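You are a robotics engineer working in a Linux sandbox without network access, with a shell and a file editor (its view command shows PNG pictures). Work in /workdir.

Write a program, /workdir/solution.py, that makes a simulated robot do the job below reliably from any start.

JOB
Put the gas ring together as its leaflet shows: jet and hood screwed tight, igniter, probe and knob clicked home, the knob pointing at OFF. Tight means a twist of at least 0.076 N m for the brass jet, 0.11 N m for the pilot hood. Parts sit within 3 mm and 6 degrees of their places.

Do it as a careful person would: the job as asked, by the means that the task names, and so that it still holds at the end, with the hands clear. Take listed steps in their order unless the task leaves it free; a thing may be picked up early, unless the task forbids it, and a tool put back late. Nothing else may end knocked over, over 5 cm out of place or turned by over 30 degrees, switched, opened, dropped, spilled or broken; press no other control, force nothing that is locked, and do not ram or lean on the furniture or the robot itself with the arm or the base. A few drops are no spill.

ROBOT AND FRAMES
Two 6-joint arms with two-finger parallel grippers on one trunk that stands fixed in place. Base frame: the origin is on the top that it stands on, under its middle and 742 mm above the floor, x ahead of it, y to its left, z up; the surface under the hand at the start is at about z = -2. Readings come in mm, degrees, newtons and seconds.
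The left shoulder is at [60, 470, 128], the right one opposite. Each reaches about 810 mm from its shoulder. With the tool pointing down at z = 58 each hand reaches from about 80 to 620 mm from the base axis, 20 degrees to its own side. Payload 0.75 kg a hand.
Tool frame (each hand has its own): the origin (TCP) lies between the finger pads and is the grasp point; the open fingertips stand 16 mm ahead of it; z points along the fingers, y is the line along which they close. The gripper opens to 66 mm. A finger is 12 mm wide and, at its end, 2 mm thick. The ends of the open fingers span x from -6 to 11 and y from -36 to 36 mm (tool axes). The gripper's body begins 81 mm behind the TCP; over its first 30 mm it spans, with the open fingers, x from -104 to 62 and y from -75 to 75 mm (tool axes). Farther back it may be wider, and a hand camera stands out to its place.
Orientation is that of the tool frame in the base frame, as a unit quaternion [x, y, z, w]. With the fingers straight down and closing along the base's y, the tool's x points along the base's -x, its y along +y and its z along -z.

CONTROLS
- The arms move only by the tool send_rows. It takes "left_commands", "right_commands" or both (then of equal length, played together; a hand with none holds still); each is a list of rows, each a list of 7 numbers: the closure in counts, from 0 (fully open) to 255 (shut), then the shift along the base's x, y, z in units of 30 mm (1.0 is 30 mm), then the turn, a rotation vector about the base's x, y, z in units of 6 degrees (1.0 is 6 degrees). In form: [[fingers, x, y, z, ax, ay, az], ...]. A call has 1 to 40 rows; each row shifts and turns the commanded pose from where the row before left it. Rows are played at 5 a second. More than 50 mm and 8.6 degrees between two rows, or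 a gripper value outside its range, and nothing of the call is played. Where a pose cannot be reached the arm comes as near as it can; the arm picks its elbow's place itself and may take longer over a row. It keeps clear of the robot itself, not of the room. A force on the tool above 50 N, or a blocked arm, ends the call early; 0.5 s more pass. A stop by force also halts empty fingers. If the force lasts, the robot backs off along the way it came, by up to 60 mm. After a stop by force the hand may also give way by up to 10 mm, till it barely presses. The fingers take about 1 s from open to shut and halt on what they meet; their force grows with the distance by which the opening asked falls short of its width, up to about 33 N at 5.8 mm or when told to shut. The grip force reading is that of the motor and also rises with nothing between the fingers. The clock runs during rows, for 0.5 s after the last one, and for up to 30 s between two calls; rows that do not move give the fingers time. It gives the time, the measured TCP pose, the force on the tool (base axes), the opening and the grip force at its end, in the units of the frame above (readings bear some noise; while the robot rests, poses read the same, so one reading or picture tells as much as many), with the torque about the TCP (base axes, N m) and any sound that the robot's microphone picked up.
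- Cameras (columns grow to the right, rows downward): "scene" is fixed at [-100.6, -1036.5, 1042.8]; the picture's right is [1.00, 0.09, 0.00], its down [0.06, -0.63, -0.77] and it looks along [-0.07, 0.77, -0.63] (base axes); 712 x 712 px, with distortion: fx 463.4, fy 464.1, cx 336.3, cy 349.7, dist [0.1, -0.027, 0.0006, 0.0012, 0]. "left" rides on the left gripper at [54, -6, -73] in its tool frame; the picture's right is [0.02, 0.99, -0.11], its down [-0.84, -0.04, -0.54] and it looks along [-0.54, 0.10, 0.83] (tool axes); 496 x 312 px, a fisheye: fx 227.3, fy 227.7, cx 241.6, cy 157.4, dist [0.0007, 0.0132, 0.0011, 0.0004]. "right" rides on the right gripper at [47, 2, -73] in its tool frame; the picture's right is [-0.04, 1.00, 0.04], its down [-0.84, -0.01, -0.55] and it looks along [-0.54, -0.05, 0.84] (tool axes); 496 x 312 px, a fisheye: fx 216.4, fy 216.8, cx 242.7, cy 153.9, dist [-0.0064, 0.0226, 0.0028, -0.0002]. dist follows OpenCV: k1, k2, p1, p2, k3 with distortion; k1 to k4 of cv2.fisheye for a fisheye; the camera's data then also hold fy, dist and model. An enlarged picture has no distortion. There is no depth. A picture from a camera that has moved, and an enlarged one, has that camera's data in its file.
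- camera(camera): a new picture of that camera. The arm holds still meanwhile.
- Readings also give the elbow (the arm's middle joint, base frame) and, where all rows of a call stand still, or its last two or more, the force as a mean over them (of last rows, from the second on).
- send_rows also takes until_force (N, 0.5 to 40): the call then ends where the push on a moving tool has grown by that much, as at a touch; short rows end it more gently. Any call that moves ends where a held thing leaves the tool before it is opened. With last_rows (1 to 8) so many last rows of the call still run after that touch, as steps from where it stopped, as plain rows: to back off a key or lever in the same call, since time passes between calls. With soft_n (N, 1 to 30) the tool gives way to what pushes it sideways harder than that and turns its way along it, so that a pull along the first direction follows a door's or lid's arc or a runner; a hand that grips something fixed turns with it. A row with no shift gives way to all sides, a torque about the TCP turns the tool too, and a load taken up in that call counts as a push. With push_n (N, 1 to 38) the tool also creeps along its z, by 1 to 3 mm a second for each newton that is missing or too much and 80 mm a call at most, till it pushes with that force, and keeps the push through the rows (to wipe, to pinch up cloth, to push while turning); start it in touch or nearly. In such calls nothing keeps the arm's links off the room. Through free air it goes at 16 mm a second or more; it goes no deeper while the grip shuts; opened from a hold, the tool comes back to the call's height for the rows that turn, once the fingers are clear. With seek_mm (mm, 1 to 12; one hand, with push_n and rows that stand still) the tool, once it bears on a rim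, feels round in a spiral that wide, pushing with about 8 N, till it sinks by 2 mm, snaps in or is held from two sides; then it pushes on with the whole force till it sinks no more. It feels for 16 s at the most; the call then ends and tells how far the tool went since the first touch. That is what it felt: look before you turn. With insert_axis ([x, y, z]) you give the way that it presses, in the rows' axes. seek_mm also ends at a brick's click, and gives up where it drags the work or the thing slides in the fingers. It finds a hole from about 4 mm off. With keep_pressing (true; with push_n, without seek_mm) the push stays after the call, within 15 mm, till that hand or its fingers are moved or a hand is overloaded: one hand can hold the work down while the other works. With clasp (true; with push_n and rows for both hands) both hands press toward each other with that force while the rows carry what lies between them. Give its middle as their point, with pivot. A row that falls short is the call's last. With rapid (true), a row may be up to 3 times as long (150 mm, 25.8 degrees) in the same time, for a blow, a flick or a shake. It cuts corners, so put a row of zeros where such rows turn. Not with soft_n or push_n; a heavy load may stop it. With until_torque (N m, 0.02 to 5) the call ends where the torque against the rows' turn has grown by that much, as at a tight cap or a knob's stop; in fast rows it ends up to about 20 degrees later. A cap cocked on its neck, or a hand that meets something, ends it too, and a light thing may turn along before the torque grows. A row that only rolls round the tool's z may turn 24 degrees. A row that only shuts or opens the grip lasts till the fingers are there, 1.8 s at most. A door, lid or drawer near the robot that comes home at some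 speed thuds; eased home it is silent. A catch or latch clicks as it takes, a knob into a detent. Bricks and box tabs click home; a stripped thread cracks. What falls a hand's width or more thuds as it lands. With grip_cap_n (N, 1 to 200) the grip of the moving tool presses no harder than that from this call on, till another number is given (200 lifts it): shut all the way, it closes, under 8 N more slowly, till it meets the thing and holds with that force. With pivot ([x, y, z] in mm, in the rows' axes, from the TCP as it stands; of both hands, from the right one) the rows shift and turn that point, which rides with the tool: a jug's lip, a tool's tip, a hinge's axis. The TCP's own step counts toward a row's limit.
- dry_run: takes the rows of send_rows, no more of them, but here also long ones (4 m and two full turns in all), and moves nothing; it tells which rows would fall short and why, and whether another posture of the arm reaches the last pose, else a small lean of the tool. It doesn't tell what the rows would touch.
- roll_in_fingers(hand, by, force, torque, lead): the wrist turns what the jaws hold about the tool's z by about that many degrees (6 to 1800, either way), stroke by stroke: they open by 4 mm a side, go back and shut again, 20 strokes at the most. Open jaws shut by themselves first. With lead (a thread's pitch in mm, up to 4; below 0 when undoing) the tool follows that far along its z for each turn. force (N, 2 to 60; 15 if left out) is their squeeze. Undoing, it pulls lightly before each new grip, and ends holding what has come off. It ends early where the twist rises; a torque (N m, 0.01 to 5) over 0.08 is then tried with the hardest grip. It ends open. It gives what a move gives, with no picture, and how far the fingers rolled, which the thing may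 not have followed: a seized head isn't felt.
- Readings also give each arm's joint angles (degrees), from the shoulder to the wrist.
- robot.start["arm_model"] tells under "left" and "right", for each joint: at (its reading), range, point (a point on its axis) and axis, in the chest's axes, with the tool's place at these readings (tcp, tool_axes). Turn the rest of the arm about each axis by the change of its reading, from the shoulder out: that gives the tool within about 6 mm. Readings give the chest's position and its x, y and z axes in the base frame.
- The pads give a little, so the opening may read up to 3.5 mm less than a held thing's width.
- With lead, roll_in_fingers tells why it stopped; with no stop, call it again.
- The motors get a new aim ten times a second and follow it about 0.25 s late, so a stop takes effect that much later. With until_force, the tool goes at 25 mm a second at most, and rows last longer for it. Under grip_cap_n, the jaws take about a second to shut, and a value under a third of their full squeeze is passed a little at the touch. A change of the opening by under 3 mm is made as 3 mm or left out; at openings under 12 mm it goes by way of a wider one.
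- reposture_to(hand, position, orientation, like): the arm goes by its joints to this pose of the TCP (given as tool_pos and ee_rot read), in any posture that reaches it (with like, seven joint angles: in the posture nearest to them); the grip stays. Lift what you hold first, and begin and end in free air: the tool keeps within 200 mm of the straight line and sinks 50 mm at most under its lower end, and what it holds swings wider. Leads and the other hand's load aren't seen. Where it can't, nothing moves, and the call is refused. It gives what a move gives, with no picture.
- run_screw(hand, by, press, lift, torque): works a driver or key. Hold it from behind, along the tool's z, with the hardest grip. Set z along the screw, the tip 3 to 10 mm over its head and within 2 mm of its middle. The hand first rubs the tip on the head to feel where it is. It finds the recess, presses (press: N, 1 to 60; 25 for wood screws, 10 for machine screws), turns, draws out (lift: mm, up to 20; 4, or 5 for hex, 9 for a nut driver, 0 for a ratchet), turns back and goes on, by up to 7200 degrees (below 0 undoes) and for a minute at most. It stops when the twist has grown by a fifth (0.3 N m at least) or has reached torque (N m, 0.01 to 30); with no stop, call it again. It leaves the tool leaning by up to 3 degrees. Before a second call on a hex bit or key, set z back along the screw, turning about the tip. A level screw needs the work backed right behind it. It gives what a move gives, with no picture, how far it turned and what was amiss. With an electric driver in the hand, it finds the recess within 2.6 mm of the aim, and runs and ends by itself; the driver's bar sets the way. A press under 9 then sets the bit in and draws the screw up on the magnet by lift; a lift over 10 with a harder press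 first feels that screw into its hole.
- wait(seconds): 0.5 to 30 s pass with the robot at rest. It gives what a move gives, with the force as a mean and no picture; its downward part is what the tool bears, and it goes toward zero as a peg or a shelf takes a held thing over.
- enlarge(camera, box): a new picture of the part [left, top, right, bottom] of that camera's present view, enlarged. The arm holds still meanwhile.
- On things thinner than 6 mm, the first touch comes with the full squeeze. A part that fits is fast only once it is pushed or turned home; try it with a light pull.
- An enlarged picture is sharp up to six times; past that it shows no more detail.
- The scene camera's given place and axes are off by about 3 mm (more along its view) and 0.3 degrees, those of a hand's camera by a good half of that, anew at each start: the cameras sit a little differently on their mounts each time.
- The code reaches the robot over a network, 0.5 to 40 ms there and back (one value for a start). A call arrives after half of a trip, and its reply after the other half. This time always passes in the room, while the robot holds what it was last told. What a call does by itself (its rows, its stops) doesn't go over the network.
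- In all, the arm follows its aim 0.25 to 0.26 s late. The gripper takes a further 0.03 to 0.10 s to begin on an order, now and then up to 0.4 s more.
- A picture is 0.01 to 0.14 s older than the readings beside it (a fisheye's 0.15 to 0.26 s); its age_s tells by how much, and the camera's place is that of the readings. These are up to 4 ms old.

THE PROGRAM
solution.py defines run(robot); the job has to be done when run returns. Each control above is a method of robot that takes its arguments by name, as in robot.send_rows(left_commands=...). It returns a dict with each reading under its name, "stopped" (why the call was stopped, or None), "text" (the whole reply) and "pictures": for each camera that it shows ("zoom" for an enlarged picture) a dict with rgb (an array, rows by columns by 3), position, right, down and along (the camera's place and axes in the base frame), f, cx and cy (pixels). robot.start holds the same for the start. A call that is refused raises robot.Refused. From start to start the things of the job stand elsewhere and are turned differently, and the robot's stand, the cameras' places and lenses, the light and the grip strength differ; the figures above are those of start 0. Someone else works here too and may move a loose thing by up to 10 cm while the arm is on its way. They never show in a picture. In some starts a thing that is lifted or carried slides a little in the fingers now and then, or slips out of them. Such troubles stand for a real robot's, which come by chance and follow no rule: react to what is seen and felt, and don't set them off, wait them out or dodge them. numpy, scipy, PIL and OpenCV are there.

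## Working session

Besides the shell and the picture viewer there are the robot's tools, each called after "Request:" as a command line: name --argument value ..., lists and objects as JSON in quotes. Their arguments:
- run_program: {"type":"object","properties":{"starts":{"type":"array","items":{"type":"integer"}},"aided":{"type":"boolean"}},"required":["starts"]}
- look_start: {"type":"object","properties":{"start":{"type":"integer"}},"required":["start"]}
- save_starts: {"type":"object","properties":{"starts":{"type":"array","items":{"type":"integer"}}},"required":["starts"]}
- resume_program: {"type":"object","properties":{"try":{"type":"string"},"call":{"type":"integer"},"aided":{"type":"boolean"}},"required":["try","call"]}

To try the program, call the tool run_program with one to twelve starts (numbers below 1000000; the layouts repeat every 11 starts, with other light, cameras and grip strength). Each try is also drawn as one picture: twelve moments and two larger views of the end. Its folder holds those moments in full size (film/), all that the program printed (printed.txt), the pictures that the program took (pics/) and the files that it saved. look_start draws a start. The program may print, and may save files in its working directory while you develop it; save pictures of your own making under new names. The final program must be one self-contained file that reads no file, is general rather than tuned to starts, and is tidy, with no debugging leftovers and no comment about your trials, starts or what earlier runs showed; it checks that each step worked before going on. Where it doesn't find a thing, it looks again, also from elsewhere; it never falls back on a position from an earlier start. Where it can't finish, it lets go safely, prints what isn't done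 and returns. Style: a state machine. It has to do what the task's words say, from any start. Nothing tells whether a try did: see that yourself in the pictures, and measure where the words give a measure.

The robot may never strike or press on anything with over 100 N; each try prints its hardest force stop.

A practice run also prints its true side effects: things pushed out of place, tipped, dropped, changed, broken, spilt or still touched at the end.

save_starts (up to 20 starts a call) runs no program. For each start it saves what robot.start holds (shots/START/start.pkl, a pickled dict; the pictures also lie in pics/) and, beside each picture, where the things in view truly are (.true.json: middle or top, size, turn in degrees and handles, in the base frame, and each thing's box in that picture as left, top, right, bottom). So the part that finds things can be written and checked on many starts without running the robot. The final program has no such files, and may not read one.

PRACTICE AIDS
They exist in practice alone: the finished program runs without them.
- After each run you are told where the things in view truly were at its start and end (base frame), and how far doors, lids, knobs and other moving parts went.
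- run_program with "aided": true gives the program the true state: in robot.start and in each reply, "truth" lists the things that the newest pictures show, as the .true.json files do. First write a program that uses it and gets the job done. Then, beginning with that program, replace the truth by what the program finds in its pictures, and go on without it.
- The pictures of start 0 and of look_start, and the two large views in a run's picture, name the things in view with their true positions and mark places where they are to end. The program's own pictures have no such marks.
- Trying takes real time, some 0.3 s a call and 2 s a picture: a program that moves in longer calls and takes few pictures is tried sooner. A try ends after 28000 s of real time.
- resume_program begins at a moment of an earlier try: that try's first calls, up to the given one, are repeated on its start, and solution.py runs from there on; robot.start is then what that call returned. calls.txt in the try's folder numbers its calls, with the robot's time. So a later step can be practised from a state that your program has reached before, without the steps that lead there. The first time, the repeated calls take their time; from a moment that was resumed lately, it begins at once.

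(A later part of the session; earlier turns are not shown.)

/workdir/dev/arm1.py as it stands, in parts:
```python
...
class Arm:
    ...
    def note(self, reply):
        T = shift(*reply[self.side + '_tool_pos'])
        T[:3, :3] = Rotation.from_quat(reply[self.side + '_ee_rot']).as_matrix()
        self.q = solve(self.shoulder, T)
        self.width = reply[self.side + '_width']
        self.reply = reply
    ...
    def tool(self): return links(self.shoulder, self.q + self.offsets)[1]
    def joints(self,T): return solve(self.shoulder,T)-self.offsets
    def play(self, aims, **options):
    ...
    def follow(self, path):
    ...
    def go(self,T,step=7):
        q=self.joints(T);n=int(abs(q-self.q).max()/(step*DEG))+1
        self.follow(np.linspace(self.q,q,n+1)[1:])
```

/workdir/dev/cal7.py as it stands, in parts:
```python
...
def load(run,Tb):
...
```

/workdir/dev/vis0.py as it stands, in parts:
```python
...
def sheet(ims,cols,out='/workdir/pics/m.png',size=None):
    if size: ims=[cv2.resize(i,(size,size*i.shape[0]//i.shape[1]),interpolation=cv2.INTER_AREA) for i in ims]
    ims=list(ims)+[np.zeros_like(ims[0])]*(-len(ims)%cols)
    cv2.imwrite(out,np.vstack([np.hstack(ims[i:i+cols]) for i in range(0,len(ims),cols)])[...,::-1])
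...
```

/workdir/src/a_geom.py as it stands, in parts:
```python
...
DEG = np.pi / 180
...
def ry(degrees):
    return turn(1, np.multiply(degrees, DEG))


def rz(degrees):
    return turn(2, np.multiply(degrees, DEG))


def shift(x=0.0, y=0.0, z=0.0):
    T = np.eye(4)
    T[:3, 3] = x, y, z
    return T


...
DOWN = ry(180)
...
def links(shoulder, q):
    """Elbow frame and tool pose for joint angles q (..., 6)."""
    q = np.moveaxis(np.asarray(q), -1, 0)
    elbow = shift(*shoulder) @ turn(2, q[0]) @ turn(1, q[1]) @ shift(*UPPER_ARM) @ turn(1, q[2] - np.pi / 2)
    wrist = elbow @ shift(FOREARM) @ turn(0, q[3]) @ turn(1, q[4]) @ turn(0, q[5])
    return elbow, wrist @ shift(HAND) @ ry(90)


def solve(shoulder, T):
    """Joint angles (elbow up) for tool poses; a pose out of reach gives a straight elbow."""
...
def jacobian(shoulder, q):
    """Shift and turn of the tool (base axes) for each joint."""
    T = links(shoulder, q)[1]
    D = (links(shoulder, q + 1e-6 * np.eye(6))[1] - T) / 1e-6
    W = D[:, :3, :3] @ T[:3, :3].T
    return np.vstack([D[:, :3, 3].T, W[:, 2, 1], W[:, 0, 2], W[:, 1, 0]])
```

Request:
run_program --starts '[0]'

```text
start 0: the program ran to its end; ended at 183 s after 239 calls; force stops 0; side effects: none; picture: runs/010_start0/film.png
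truly, at the start (base frame, mm): gas ring body middle [250.0, 175.0, 25.0], turned -174.0 degrees; air collar middle [467.0, 501.0, 17.0], turned -120.0 degrees; burner dish middle [293.0, 440.0, 10.0], turned 9.0 degrees; burner cross middle [438.0, 374.0, 20.0], turned -86.0 degrees; burner head middle [425.0, 232.0, 7.0], turned 129.0 degrees; burner head middle [564.0, 435.0, 7.0], turned 26.0 degrees; burner head middle [127.0, -34.0, 7.0], turned -96.0 degrees; burner head middle [445.0, 92.0, 7.0], turned -91.0 degrees; pan support middle [343.0, -123.0, 49.0], turned -74.0 degrees; pan support middle [388.0, -110.0, 49.0], turned -74.0 degrees; pan support middle [433.0, -97.0, 49.0], turned -74.0 degrees; pan support middle [477.0, -84.0, 49.0], turned -74.0 degrees; brass jet middle [214.0, -37.0, 6.0], turned 117.0 degrees; pilot hood middle [456.0, 181.0, 5.0], turned -119.0 degrees; spark igniter middle [401.0, -210.0, 33.0], turned -13.0 degrees; flame probe middle [464.0, -195.0, 33.0], turned -4.0 degrees
truly, at the end (base frame, mm): gas ring body middle [250.0, 175.0, 25.0], turned -174.0 degrees; air collar middle [467.0, 501.0, 17.0], turned -120.0 degrees; burner dish middle [293.0, 440.0, 10.0], turned 9.0 degrees; burner cross middle [438.0, 374.0, 20.0], turned -86.0 degrees; burner head middle [425.0, 232.0, 7.0], turned 129.0 degrees; burner head middle [564.0, 435.0, 7.0], turned 26.0 degrees; burner head middle [127.0, -34.0, 7.0], turned -96.0 degrees; burner head middle [445.0, 92.0, 7.0], turned -91.0 degrees; pan support middle [343.0, -123.0, 49.0], turned -74.0 degrees; pan support middle [388.0, -110.0, 49.0], turned -74.0 degrees; pan support middle [433.0, -97.0, 49.0], turned -74.0 degrees; pan support middle [477.0, -84.0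, 49.0], turned -74.0 degrees; brass jet middle [214.0, -37.0, 6.0], turned 117.0 degrees; pilot hood middle [456.0, 181.0, 5.0], turned -119.0 degrees; spark igniter middle [401.0, -210.0, 33.0], turned -13.0 degrees; flame probe middle [464.0, -195.0, 33.0], turned -4.0 degrees
joint 0 1 other [ 1.0  1.2  0.3]
[ 0.3  0.1  0.2  0.2  0.2  0.3  0.4  0.4  0.8  1.2  1.5  1.9  2.5  2.5  2.5  2.9  3.6  3.6]
joint 0 -1 other [ 0.1  1.5  0.0]
[ 3.6  3.6  3.6  3.4  3.4  3.4  2.8  2.8  2.4  2.2  1.1  0.9  1.1  1.1  0.7 -0.3 -0.7 -0.9]
joint 3 1 other [ 0.1  0.9  0.2]
[-1.3 -1.3 -1.3 -1.3 -1.3 -1.3 -1.3 -1.3 -1.3  0.6  0.4  0.4  0.4  0.4  0.4  0.4  0.8  1.0]
joint 3 -1 other [ 0.5  0.9  0.1]
[ 0.9  0.9  0.9  0.9  0.8  0.8  0.8  0.8  0.8  0.8 -0.1 -0.1 -0.1 -0.1 -1.4 -1.4 -1.4 -1.4]
joint 4 1 other [ 1.0  0.3  0.2]
[-0.8 -0.7 -0.8 -0.8 -0.8 -0.8 -0.9 -0.7 -0.7 -0.7 -0.7 -0.7 -0.7 -2.7 -2.7 -2.7 -2.7 -2.7 -2.7 -2.7 -2.7 -2.7]
joint 4 -1 other [ 0.3  0.0  0.0]
[-2.7 -2.7 -2.7 -3.1 -3.2 -3.2 -3.2 -3.2 -3.4 -3.4 -2.9 -2.9 -2.9 -2.9 -2.8 -2.8 -2.8 -2.8 -2.8 -2.5 -2.4 -2.4]
joint 2 1 other [ 1.8  0.1  1.6]
[-0.9 -0.9 -0.9 -0.9 -1.0 -1.0 -1.0 -1.7 -2.5 -2.9 -3.1 -3.1 -3.1 -3.1 -3.4 -3.4 -3.8 -4.6 -5.5 -5.5 -5.5 -5.5]
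joint 2 -1 other [ 1.5  0.1  0.9]
[-5.5 -5.7 -5.7 -5.7 -5.7 -5.7 -4.9 -4.9 -4.9 -4.9 -4.9 -4.9 -4.9 -4.1 -4.1 -3.4 -3.4 -3.4 -3.3 -3.3 -3.3 -3.3]
joint 1 1 other [ 0.5  0.3  2.8]
[-3.3 -3.3 -3.0 -2.9 -2.9 -2.9 -2.6 -2.1 -2.1 -2.1 -2.1 -2.1 -2.1 -2.1 -2.1 -2.1 -4.4 -4.7 -4.8 -5.3 -5.6 -6.4 -7.6 -7.9 -8.0 -10.9 -10.7 -10.7]
joint 1 -1 other [ 0.4  0.4  2.4]
[-10.6 -10.6 -9.9 -9.8 -9.8 -9.8 -9.5 -9.4 -9.4 -9.4 -9.4 -9.4 -9.4 -9.4 -9.4 -9.4 -9.4 -9.4 -9.3 -6.9 -6.9 -6.9 -6.7 -6.3 -4.1 -4.1 -3.1 -1.3]
cross 1
[[-0.2 -0.5 -0.6 -0.6 -0.6 -0.6 -0.6 -0.6 -0.1 -0.1]
 [-1.6 -2.0 -2.4 -2.3 -2.7 -2.6 -2.4 -2.1 -1.5 -2.1]
 [-1.2 -1.2 -1.2 -1.3 -1.2 -1.2 -1.3 -1.5 -1.5 -1.5]]
cross 5
[[ 0.4 -0.4  0.3 -0.9 -0.3 -0.6  0.7 -0.3 -0.1 -0.2]
 [-1.9 -2.2 -2.5 -1.8 -1.7 -1.8 -1.5 -1.9 -1.7 -2.3]
 [-1.4 -2.0 -2.2 -2.1 -2.2 -2.3 -2.1 -2.2 -2.1 -2.2]]
```

```bash
cd /workdir && sed -n 5,7p runs/010_start0/calls.txt | cut -c1-300; cat > solution.py <<'EOF'
import sys; sys.path.insert(0,'/workdir/dev')
from arm1 import *
import pickle
np.set_printoptions(precision=2,suppress=True,linewidth=250,formatter={'float':'{:5.2f}'.format})
def run(robot):
    L=Arm(robot,'left');R=Arm(robot,'right')
    R.go(shift(300,-350,250)@DOWN)
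    T=shift(260,170,150)@rz(-40)@DOWN;L.go(T)
    I=np.eye(6)*DEG
    for i in range(3):
        L.note(robot.send_rows(left_commands=[[0,0,0,-.004,0,0,0]]*40));print(L.tool[:3,3])
    L.aim=solve(L.shoulder,shift(z=-14.4)@links(L.shoulder,L.aim)[1])
    for j,step,n in ((4,.1,20),(5,.1,20)):
        for sg in (1,-1):
            E=[];q0=np.array(L.reply['left_joint angles'])[[0,1,3,4,5,6]]
            for i in range(n):
                L.play([L.aim+sg*step*I[j]]);r=L.reply
                tau=jacobian(L.shoulder,L.q).T@np.r_[np.array(r['left_ft_force'])/1000,r['left_ft_torque']]
                E.append(np.r_[np.array(r['left_joint angles'])[[0,1,3,4,5,6]]-q0,tau[j]])
            print('joint',j,sg);print(np.array(E).T[[1,2,4,6] if j==4 else [5,6]])
EOF
```

```text
5 6.8 s send_rows
6 7.5 s send_rows
7 8.2 s send_rows
```

Request:
run_program --starts '[0]'

```text
start 0: the program ran to its end; ended at 87 s after 85 calls; force stops 0; side effects: none; picture: runs/011_start0/film.png
truly, at the start (base frame, mm): gas ring body middle [250.0, 175.0, 25.0], turned -174.0 degrees; air collar middle [467.0, 501.0, 17.0], turned -120.0 degrees; burner dish middle [293.0, 440.0, 10.0], turned 9.0 degrees; burner cross middle [438.0, 374.0, 20.0], turned -86.0 degrees; burner head middle [425.0, 232.0, 7.0], turned 129.0 degrees; burner head middle [564.0, 435.0, 7.0], turned 26.0 degrees; burner head middle [127.0, -34.0, 7.0], turned -96.0 degrees; burner head middle [445.0, 92.0, 7.0], turned -91.0 degrees; pan support middle [343.0, -123.0, 49.0], turned -74.0 degrees; pan support middle [388.0, -110.0, 49.0], turned -74.0 degrees; pan support middle [433.0, -97.0, 49.0], turned -74.0 degrees; pan support middle [477.0, -84.0, 49.0], turned -74.0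 degrees; brass jet middle [214.0, -37.0, 6.0], turned 117.0 degrees; pilot hood middle [456.0, 181.0, 5.0], turned -119.0 degrees; spark igniter middle [401.0, -210.0, 33.0], turned -13.0 degrees; flame probe middle [464.0, -195.0, 33.0], turned -4.0 degrees
truly, at the end (base frame, mm): gas ring body middle [250.0, 175.0, 25.0], turned -174.0 degrees; air collar middle [467.0, 501.0, 17.0], turned -120.0 degrees; burner dish middle [293.0, 440.0, 10.0], turned 9.0 degrees; burner cross middle [438.0, 374.0, 20.0], turned -86.0 degrees; burner head middle [425.0, 232.0, 7.0], turned 129.0 degrees; burner head middle [564.0, 435.0, 7.0], turned 26.0 degrees; burner head middle [127.0, -34.0, 7.0], turned -96.0 degrees; burner head middle [445.0, 92.0, 7.0], turned -91.0 degrees; pan support middle [343.0, -123.0, 49.0], turned -74.0 degrees; pan support middle [388.0, -110.0, 49.0], turned -74.0 degrees; pan support middle [433.0, -97.0, 49.0], turned -74.0 degrees; pan support middle [477.0, -84.0, 49.0], turned -74.0 degrees; brass jet middle [214.0, -37.0, 6.0], turned 117.0 degrees; pilot hood middle [456.0, 181.0, 5.0], turned -119.0 degrees; spark igniter middle [401.0, -210.0, 33.0], turned -13.0 degrees; flame probe middle [464.0, -195.0, 33.0], turned -4.0 degrees
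[259.10 167.80 147.50]
[257.90 169.10 142.80]
[258.00 168.40 141.10]
joint 4 1
[[ 0.00  0.00  0.00  0.00  0.00  0.00  0.00  0.00  0.00  0.00  0.00  0.00  0.00  0.00  0.00  0.00  0.00  0.00  0.00  0.00]
 [ 0.00  0.00  0.10  0.20  0.20  0.20  0.20  0.20  0.20  0.20  0.20  0.20  0.20  0.20  0.20  0.20  0.20  0.20  0.20  0.20]
 [ 0.00  0.00  0.00  0.00  0.00  0.00  0.70  0.70  0.70  0.90  0.90  1.10  1.10  1.10  1.10  1.10  1.10  1.10  1.80  1.80]
 [-1.32 -1.29 -1.42 -1.23 -1.56 -1.58 -0.53 -1.23 -0.99 -0.82 -0.77 -0.72 -0.73 -1.07 -0.87 -1.07 -1.50 -1.65 -0.36 -0.58]]
joint 4 -1
[[ 0.00  0.00  0.00  0.00  0.00  0.00  0.00  0.00  0.00  0.00  0.00  0.00  0.00  0.00  0.00  0.00  0.00  0.00  0.00  0.00]
 [ 0.00  0.00  0.00  0.00  0.00  0.00  0.00  0.00  0.00  0.00  0.00  0.00  0.00  0.00  0.00  0.00  0.00  0.00  0.00  0.00]
 [ 0.00  0.00 -0.10 -0.10 -0.10 -0.10 -0.30 -0.30 -0.30 -0.60 -0.60 -0.60 -0.80 -0.80 -0.80 -1.40 -1.40 -1.40 -1.40 -1.40]
 [-0.63 -0.52 -0.13 -0.54 -0.59 -0.01 -0.42  0.01  0.04 -0.57  0.02 -0.06 -0.09 -0.06  0.41 -0.88 -0.63  0.30  0.17  0.63]]
joint 5 1
[[ 0.00  0.00  0.00  0.00  0.00 -0.70 -0.70 -0.70 -0.70 -0.80 -0.90 -0.90 -0.90 -0.90 -0.90 -1.30 -1.40 -1.50 -1.50 -1.60]
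 [-0.03 -0.01  0.00  0.00 -0.03 -0.04  0.00  0.01  0.03 -0.06 -0.06 -0.03 -0.05 -0.01 -0.04 -0.03  0.02 -0.05 -0.04 -0.02]]
joint 5 -1
[[ 0.00  0.00  0.00  0.00  0.00  0.00  0.00  0.20  0.20  0.20  0.20  0.70  0.80  0.80  1.10  1.10  1.10  1.10  1.10  1.40]
 [-0.02 -0.01 -0.02  0.01  0.00 -0.00  0.01  0.04 -0.00  0.04  0.01  0.01  0.02 -0.00  0.03  0.07  0.04  0.03  0.00  0.04]]
```

```bash
cd /workdir && cat > solution.py <<'EOF'
import sys; sys.path.insert(0,'/workdir/dev')
from arm1 import *
import pickle
np.set_printoptions(precision=2,suppress=True,linewidth=250,formatter={'float':'{:4.1f}'.format})
def run(robot):
    L=Arm(robot,'left');R=Arm(robot,'right')
    R.go(shift(300,-350,250)@DOWN)
    rng=np.random.default_rng(1);res={'A':[],'B':[]}
    for i in range(20):
        if i%2==0: T=shift(rng.uniform(150,350),rng.uniform(60,250),100)@rz(rng.uniform(-120,30))@ry(-30*(i%4==2))@DOWN
        Rr=rz(-L.joints(T)[0]/DEG)[:3,:3];rd=lambda:Rr@(L.tool-T)[:3,3]
        L.go(shift(z=45)@T);L.follow(L.joints(np.array([shift(z=z)@T for z in (35,25,18,12)])));E=[rd()]
        if i%2==0:
            heading=np.clip((L.aim-L.q-L.bias)/L.slack,-1,1)
            for k in range(10):
                J=jacobian(L.shoulder,L.q)[:3,:3];d=np.linalg.solve(J,(T-L.tool)[:3,3])
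                bad=abs(d)*norm(J[:2],axis=0)>.35;bad[1]=False
                if not bad.any(): break
                aim=L.aim.copy();s=np.sign(d)
                aim[:3]+=bad*(.8*d+(s-heading[:3])*L.slack[:3]*.7);heading[:3]=np.where(bad,s,heading[:3])
                if k==0: aim[3:]=(L.q+L.bias)[3:]
                L.play([aim]);E.append(rd())
            for k in range(4):
                J=jacobian(L.shoulder,L.q)[:3,:3];d=np.linalg.solve(J,(T-L.tool)[:3,3]-[0,0,1])
                aim=L.aim.copy();aim[1]+=d[1]+(1-heading[1])*L.slack[1];heading[1]=1;L.play([aim]);E.append(rd())
                if E[-1][2]<0.5: break
        else:
            for k in range(14):
                e=(L.tool-T)[:3,3];A=links(L.shoulder,L.aim)[1]
                L.play([solve(L.shoulder,shift(-.6*e[0],-.6*e[1],-2)@A)]);E.append(rd())
                if E[-1][2]<0.5: break
        res['AB'[i%2]].append(np.r_[E[-1],len(E)])
        if i%2==0: print(np.array(E).T)
    for k,v in res.items(): print(k);print(np.array(v).T)
    pickle.dump(L.log,open('log.pkl','wb'))
EOF
```

```text
(no output)
```

Request:
run_program --starts '[0]'

```text
start 0: the program ran to its end; ended at 157 s after 171 calls; force stops 0; side effects: none; picture: runs/012_start0/film.png
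truly, at the start (base frame, mm): gas ring body middle [250.0, 175.0, 25.0], turned -174.0 degrees; air collar middle [467.0, 501.0, 17.0], turned -120.0 degrees; burner dish middle [293.0, 440.0, 10.0], turned 9.0 degrees; burner cross middle [438.0, 374.0, 20.0], turned -86.0 degrees; burner head middle [425.0, 232.0, 7.0], turned 129.0 degrees; burner head middle [564.0, 435.0, 7.0], turned 26.0 degrees; burner head middle [127.0, -34.0, 7.0], turned -96.0 degrees; burner head middle [445.0, 92.0, 7.0], turned -91.0 degrees; pan support middle [343.0, -123.0, 49.0], turned -74.0 degrees; pan support middle [388.0, -110.0, 49.0], turned -74.0 degrees; pan support middle [433.0, -97.0, 49.0], turned -74.0 degrees; pan support middle [477.0, -84.0, 49.0], turned -74.0 degrees; brass jet middle [214.0, -37.0, 6.0], turned 117.0 degrees; pilot hood middle [456.0, 181.0, 5.0], turned -119.0 degrees; spark igniter middle [401.0, -210.0, 33.0], turned -13.0 degrees; flame probe middle [464.0, -195.0, 33.0], turned -4.0 degrees
truly, at the end (base frame, mm): gas ring body middle [250.0, 175.0, 25.0], turned -174.0 degrees; air collar middle [467.0, 501.0, 17.0], turned -120.0 degrees; burner dish middle [293.0, 440.0, 10.0], turned 9.0 degrees; burner cross middle [438.0, 374.0, 20.0], turned -86.0 degrees; burner head middle [425.0, 232.0, 7.0], turned 129.0 degrees; burner head middle [564.0, 435.0, 7.0], turned 26.0 degrees; burner head middle [127.0, -34.0, 7.0], turned -96.0 degrees; burner head middle [445.0, 92.0, 7.0], turned -91.0 degrees; pan support middle [343.0, -123.0, 49.0], turned -74.0 degrees; pan support middle [388.0, -110.0, 49.0], turned -74.0 degrees; pan support middle [433.0, -97.0, 49.0], turned -74.0 degrees; pan support middle [477.0, -84.0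, 49.0], turned -74.0 degrees; brass jet middle [214.0, -37.0, 6.0], turned 117.0 degrees; pilot hood middle [456.0, 181.0, 5.0], turned -119.0 degrees; spark igniter middle [401.0, -210.0, 33.0], turned -13.0 degrees; flame probe middle [464.0, -195.0, 33.0], turned -4.0 degrees
[[-1.9 -1.8  0.6  0.6  0.7  0.6]
 [-2.4 -0.4  0.4 -0.3 -0.0  0.1]
 [ 9.0  8.3 10.9 10.9  1.2 -2.9]]
[[ 1.6 -0.5 -0.3  0.3  0.5  0.3]
 [-1.4 -0.8 -0.1  0.1  0.6  0.9]
 [12.3  9.2  8.9  9.2  0.9 -2.7]]
[[ 1.2  0.5 -1.1]
 [-0.2 -0.1 -0.6]
 [12.0 10.3 -0.7]]
[[-0.1 -0.3 -0.4  0.6  1.0]
 [-1.0 -0.6 -0.2 -0.1  0.0]
 [ 8.1  7.2  7.1  7.4  0.1]]
[[-0.6 -0.4  0.4 -0.6  0.0]
 [-0.2  0.5  0.2 -0.5  0.0]
 [13.2 11.6 12.3  0.6 -1.7]]
[[ 0.6  0.2 -0.6 -0.6 -0.8  0.6  1.4 -0.1 -0.2  0.1  0.9  1.2  1.2  1.0]
 [-1.3 -0.7 -0.1  0.8 -0.3 -1.0 -0.5  0.4 -1.0 -0.5  0.1  1.6  1.3  2.1]
 [13.7 12.5 11.4 11.5 11.4 13.3 13.8 12.1 11.9 12.3 13.7  1.5  1.1 -0.8]]
[[ 2.6  1.1  0.4 -0.9 -1.1 -1.0  0.3  0.7]
 [ 2.4  1.4  0.5 -0.5 -1.0 -0.3 -0.1  0.5]
 [12.6 10.8  9.9  8.8  9.1  9.1 10.3  0.4]]
[[ 0.3  0.1  0.1  0.1  0.3  0.6  0.6  0.7  0.6  0.9  0.4 -0.2 -0.7]
 [-0.2 -0.3 -0.3 -0.3 -0.5 -0.6  0.7 -0.9 -0.7  0.6  0.6  0.5  0.3]
 [12.0 11.2 11.2 11.2 11.4 11.4 11.4 11.1 11.1 10.9 10.4  2.5 -1.6]]
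[[ 0.6  0.6 -0.9  0.2  0.2  1.0  0.3 -0.5 -0.4]
 [ 0.5  0.6 -0.3 -0.7 -0.5 -0.5  0.2  1.0  1.4]
 [11.8 10.9  9.8  9.5  9.5  9.9  8.7  1.6 -2.5]]
[[ 1.3 -0.3  0.2  0.2  0.2  0.7  0.6  0.6  0.2 -0.3]
 [-1.0  0.4  0.6  0.5  0.4 -0.8  1.0 -0.2 -0.1 -0.3]
 [11.8 10.3  9.9  9.8  9.8 10.0 10.1 10.0  2.4 -2.7]]
A
[[ 0.6  0.3 -1.1  1.0  0.0  1.0  0.7 -0.7 -0.4 -0.3]
 [ 0.1  0.9 -0.6  0.0  0.0  2.1  0.5  0.3  1.4 -0.3]
 [-2.9 -2.7 -0.7  0.1 -1.7 -0.8  0.4 -1.6 -2.5 -2.7]
 [ 6.0  6.0  3.0  5.0  5.0 14.0  8.0 13.0  9.0 10.0]]
B
[[-0.4 -0.6  0.7  0.9 -0.4  0.7  0.7  0.7 -0.6 -0.3]
 [-0.4  0.6 -0.3  0.5 -0.3 -0.2  1.1  0.1 -0.3 -0.1]
 [-0.5 -0.5 -0.6 -0.3 -1.7  0.3 -0.6  0.0 -1.0 -0.8]
 [ 7.0  6.0  8.0  7.0  8.0  7.0  7.0  7.0  7.0  7.0]]
```

```bash
cd /workdir/dev && python3 -c "
from vis0 import *
o=pickle.load(open('v7.pkl','rb'))
g=lambda v:(255*(v['p']['rgb']/255)**.5).astype(np.uint8)
print({k:len(v) for k,v in o.items()})
sheet([g(v) for v in [o['dish'][0],o['dish'][1],o['dish'][2],o['cross'][-1],o['collar'][0],o['rack'][0]]],3,size=440)
"
```

```text
{'body': 21, 'finger': 15, 'head': 4, 'hood': 4, 'cross': 5, 'collar': 4, 'dish': 4, 'knob': 3, 'none': 3, 'jet': 5, 'support': 5, 'igniter': 5, 'probe': 4, 'rack': 1, 'gripper': 3}
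```

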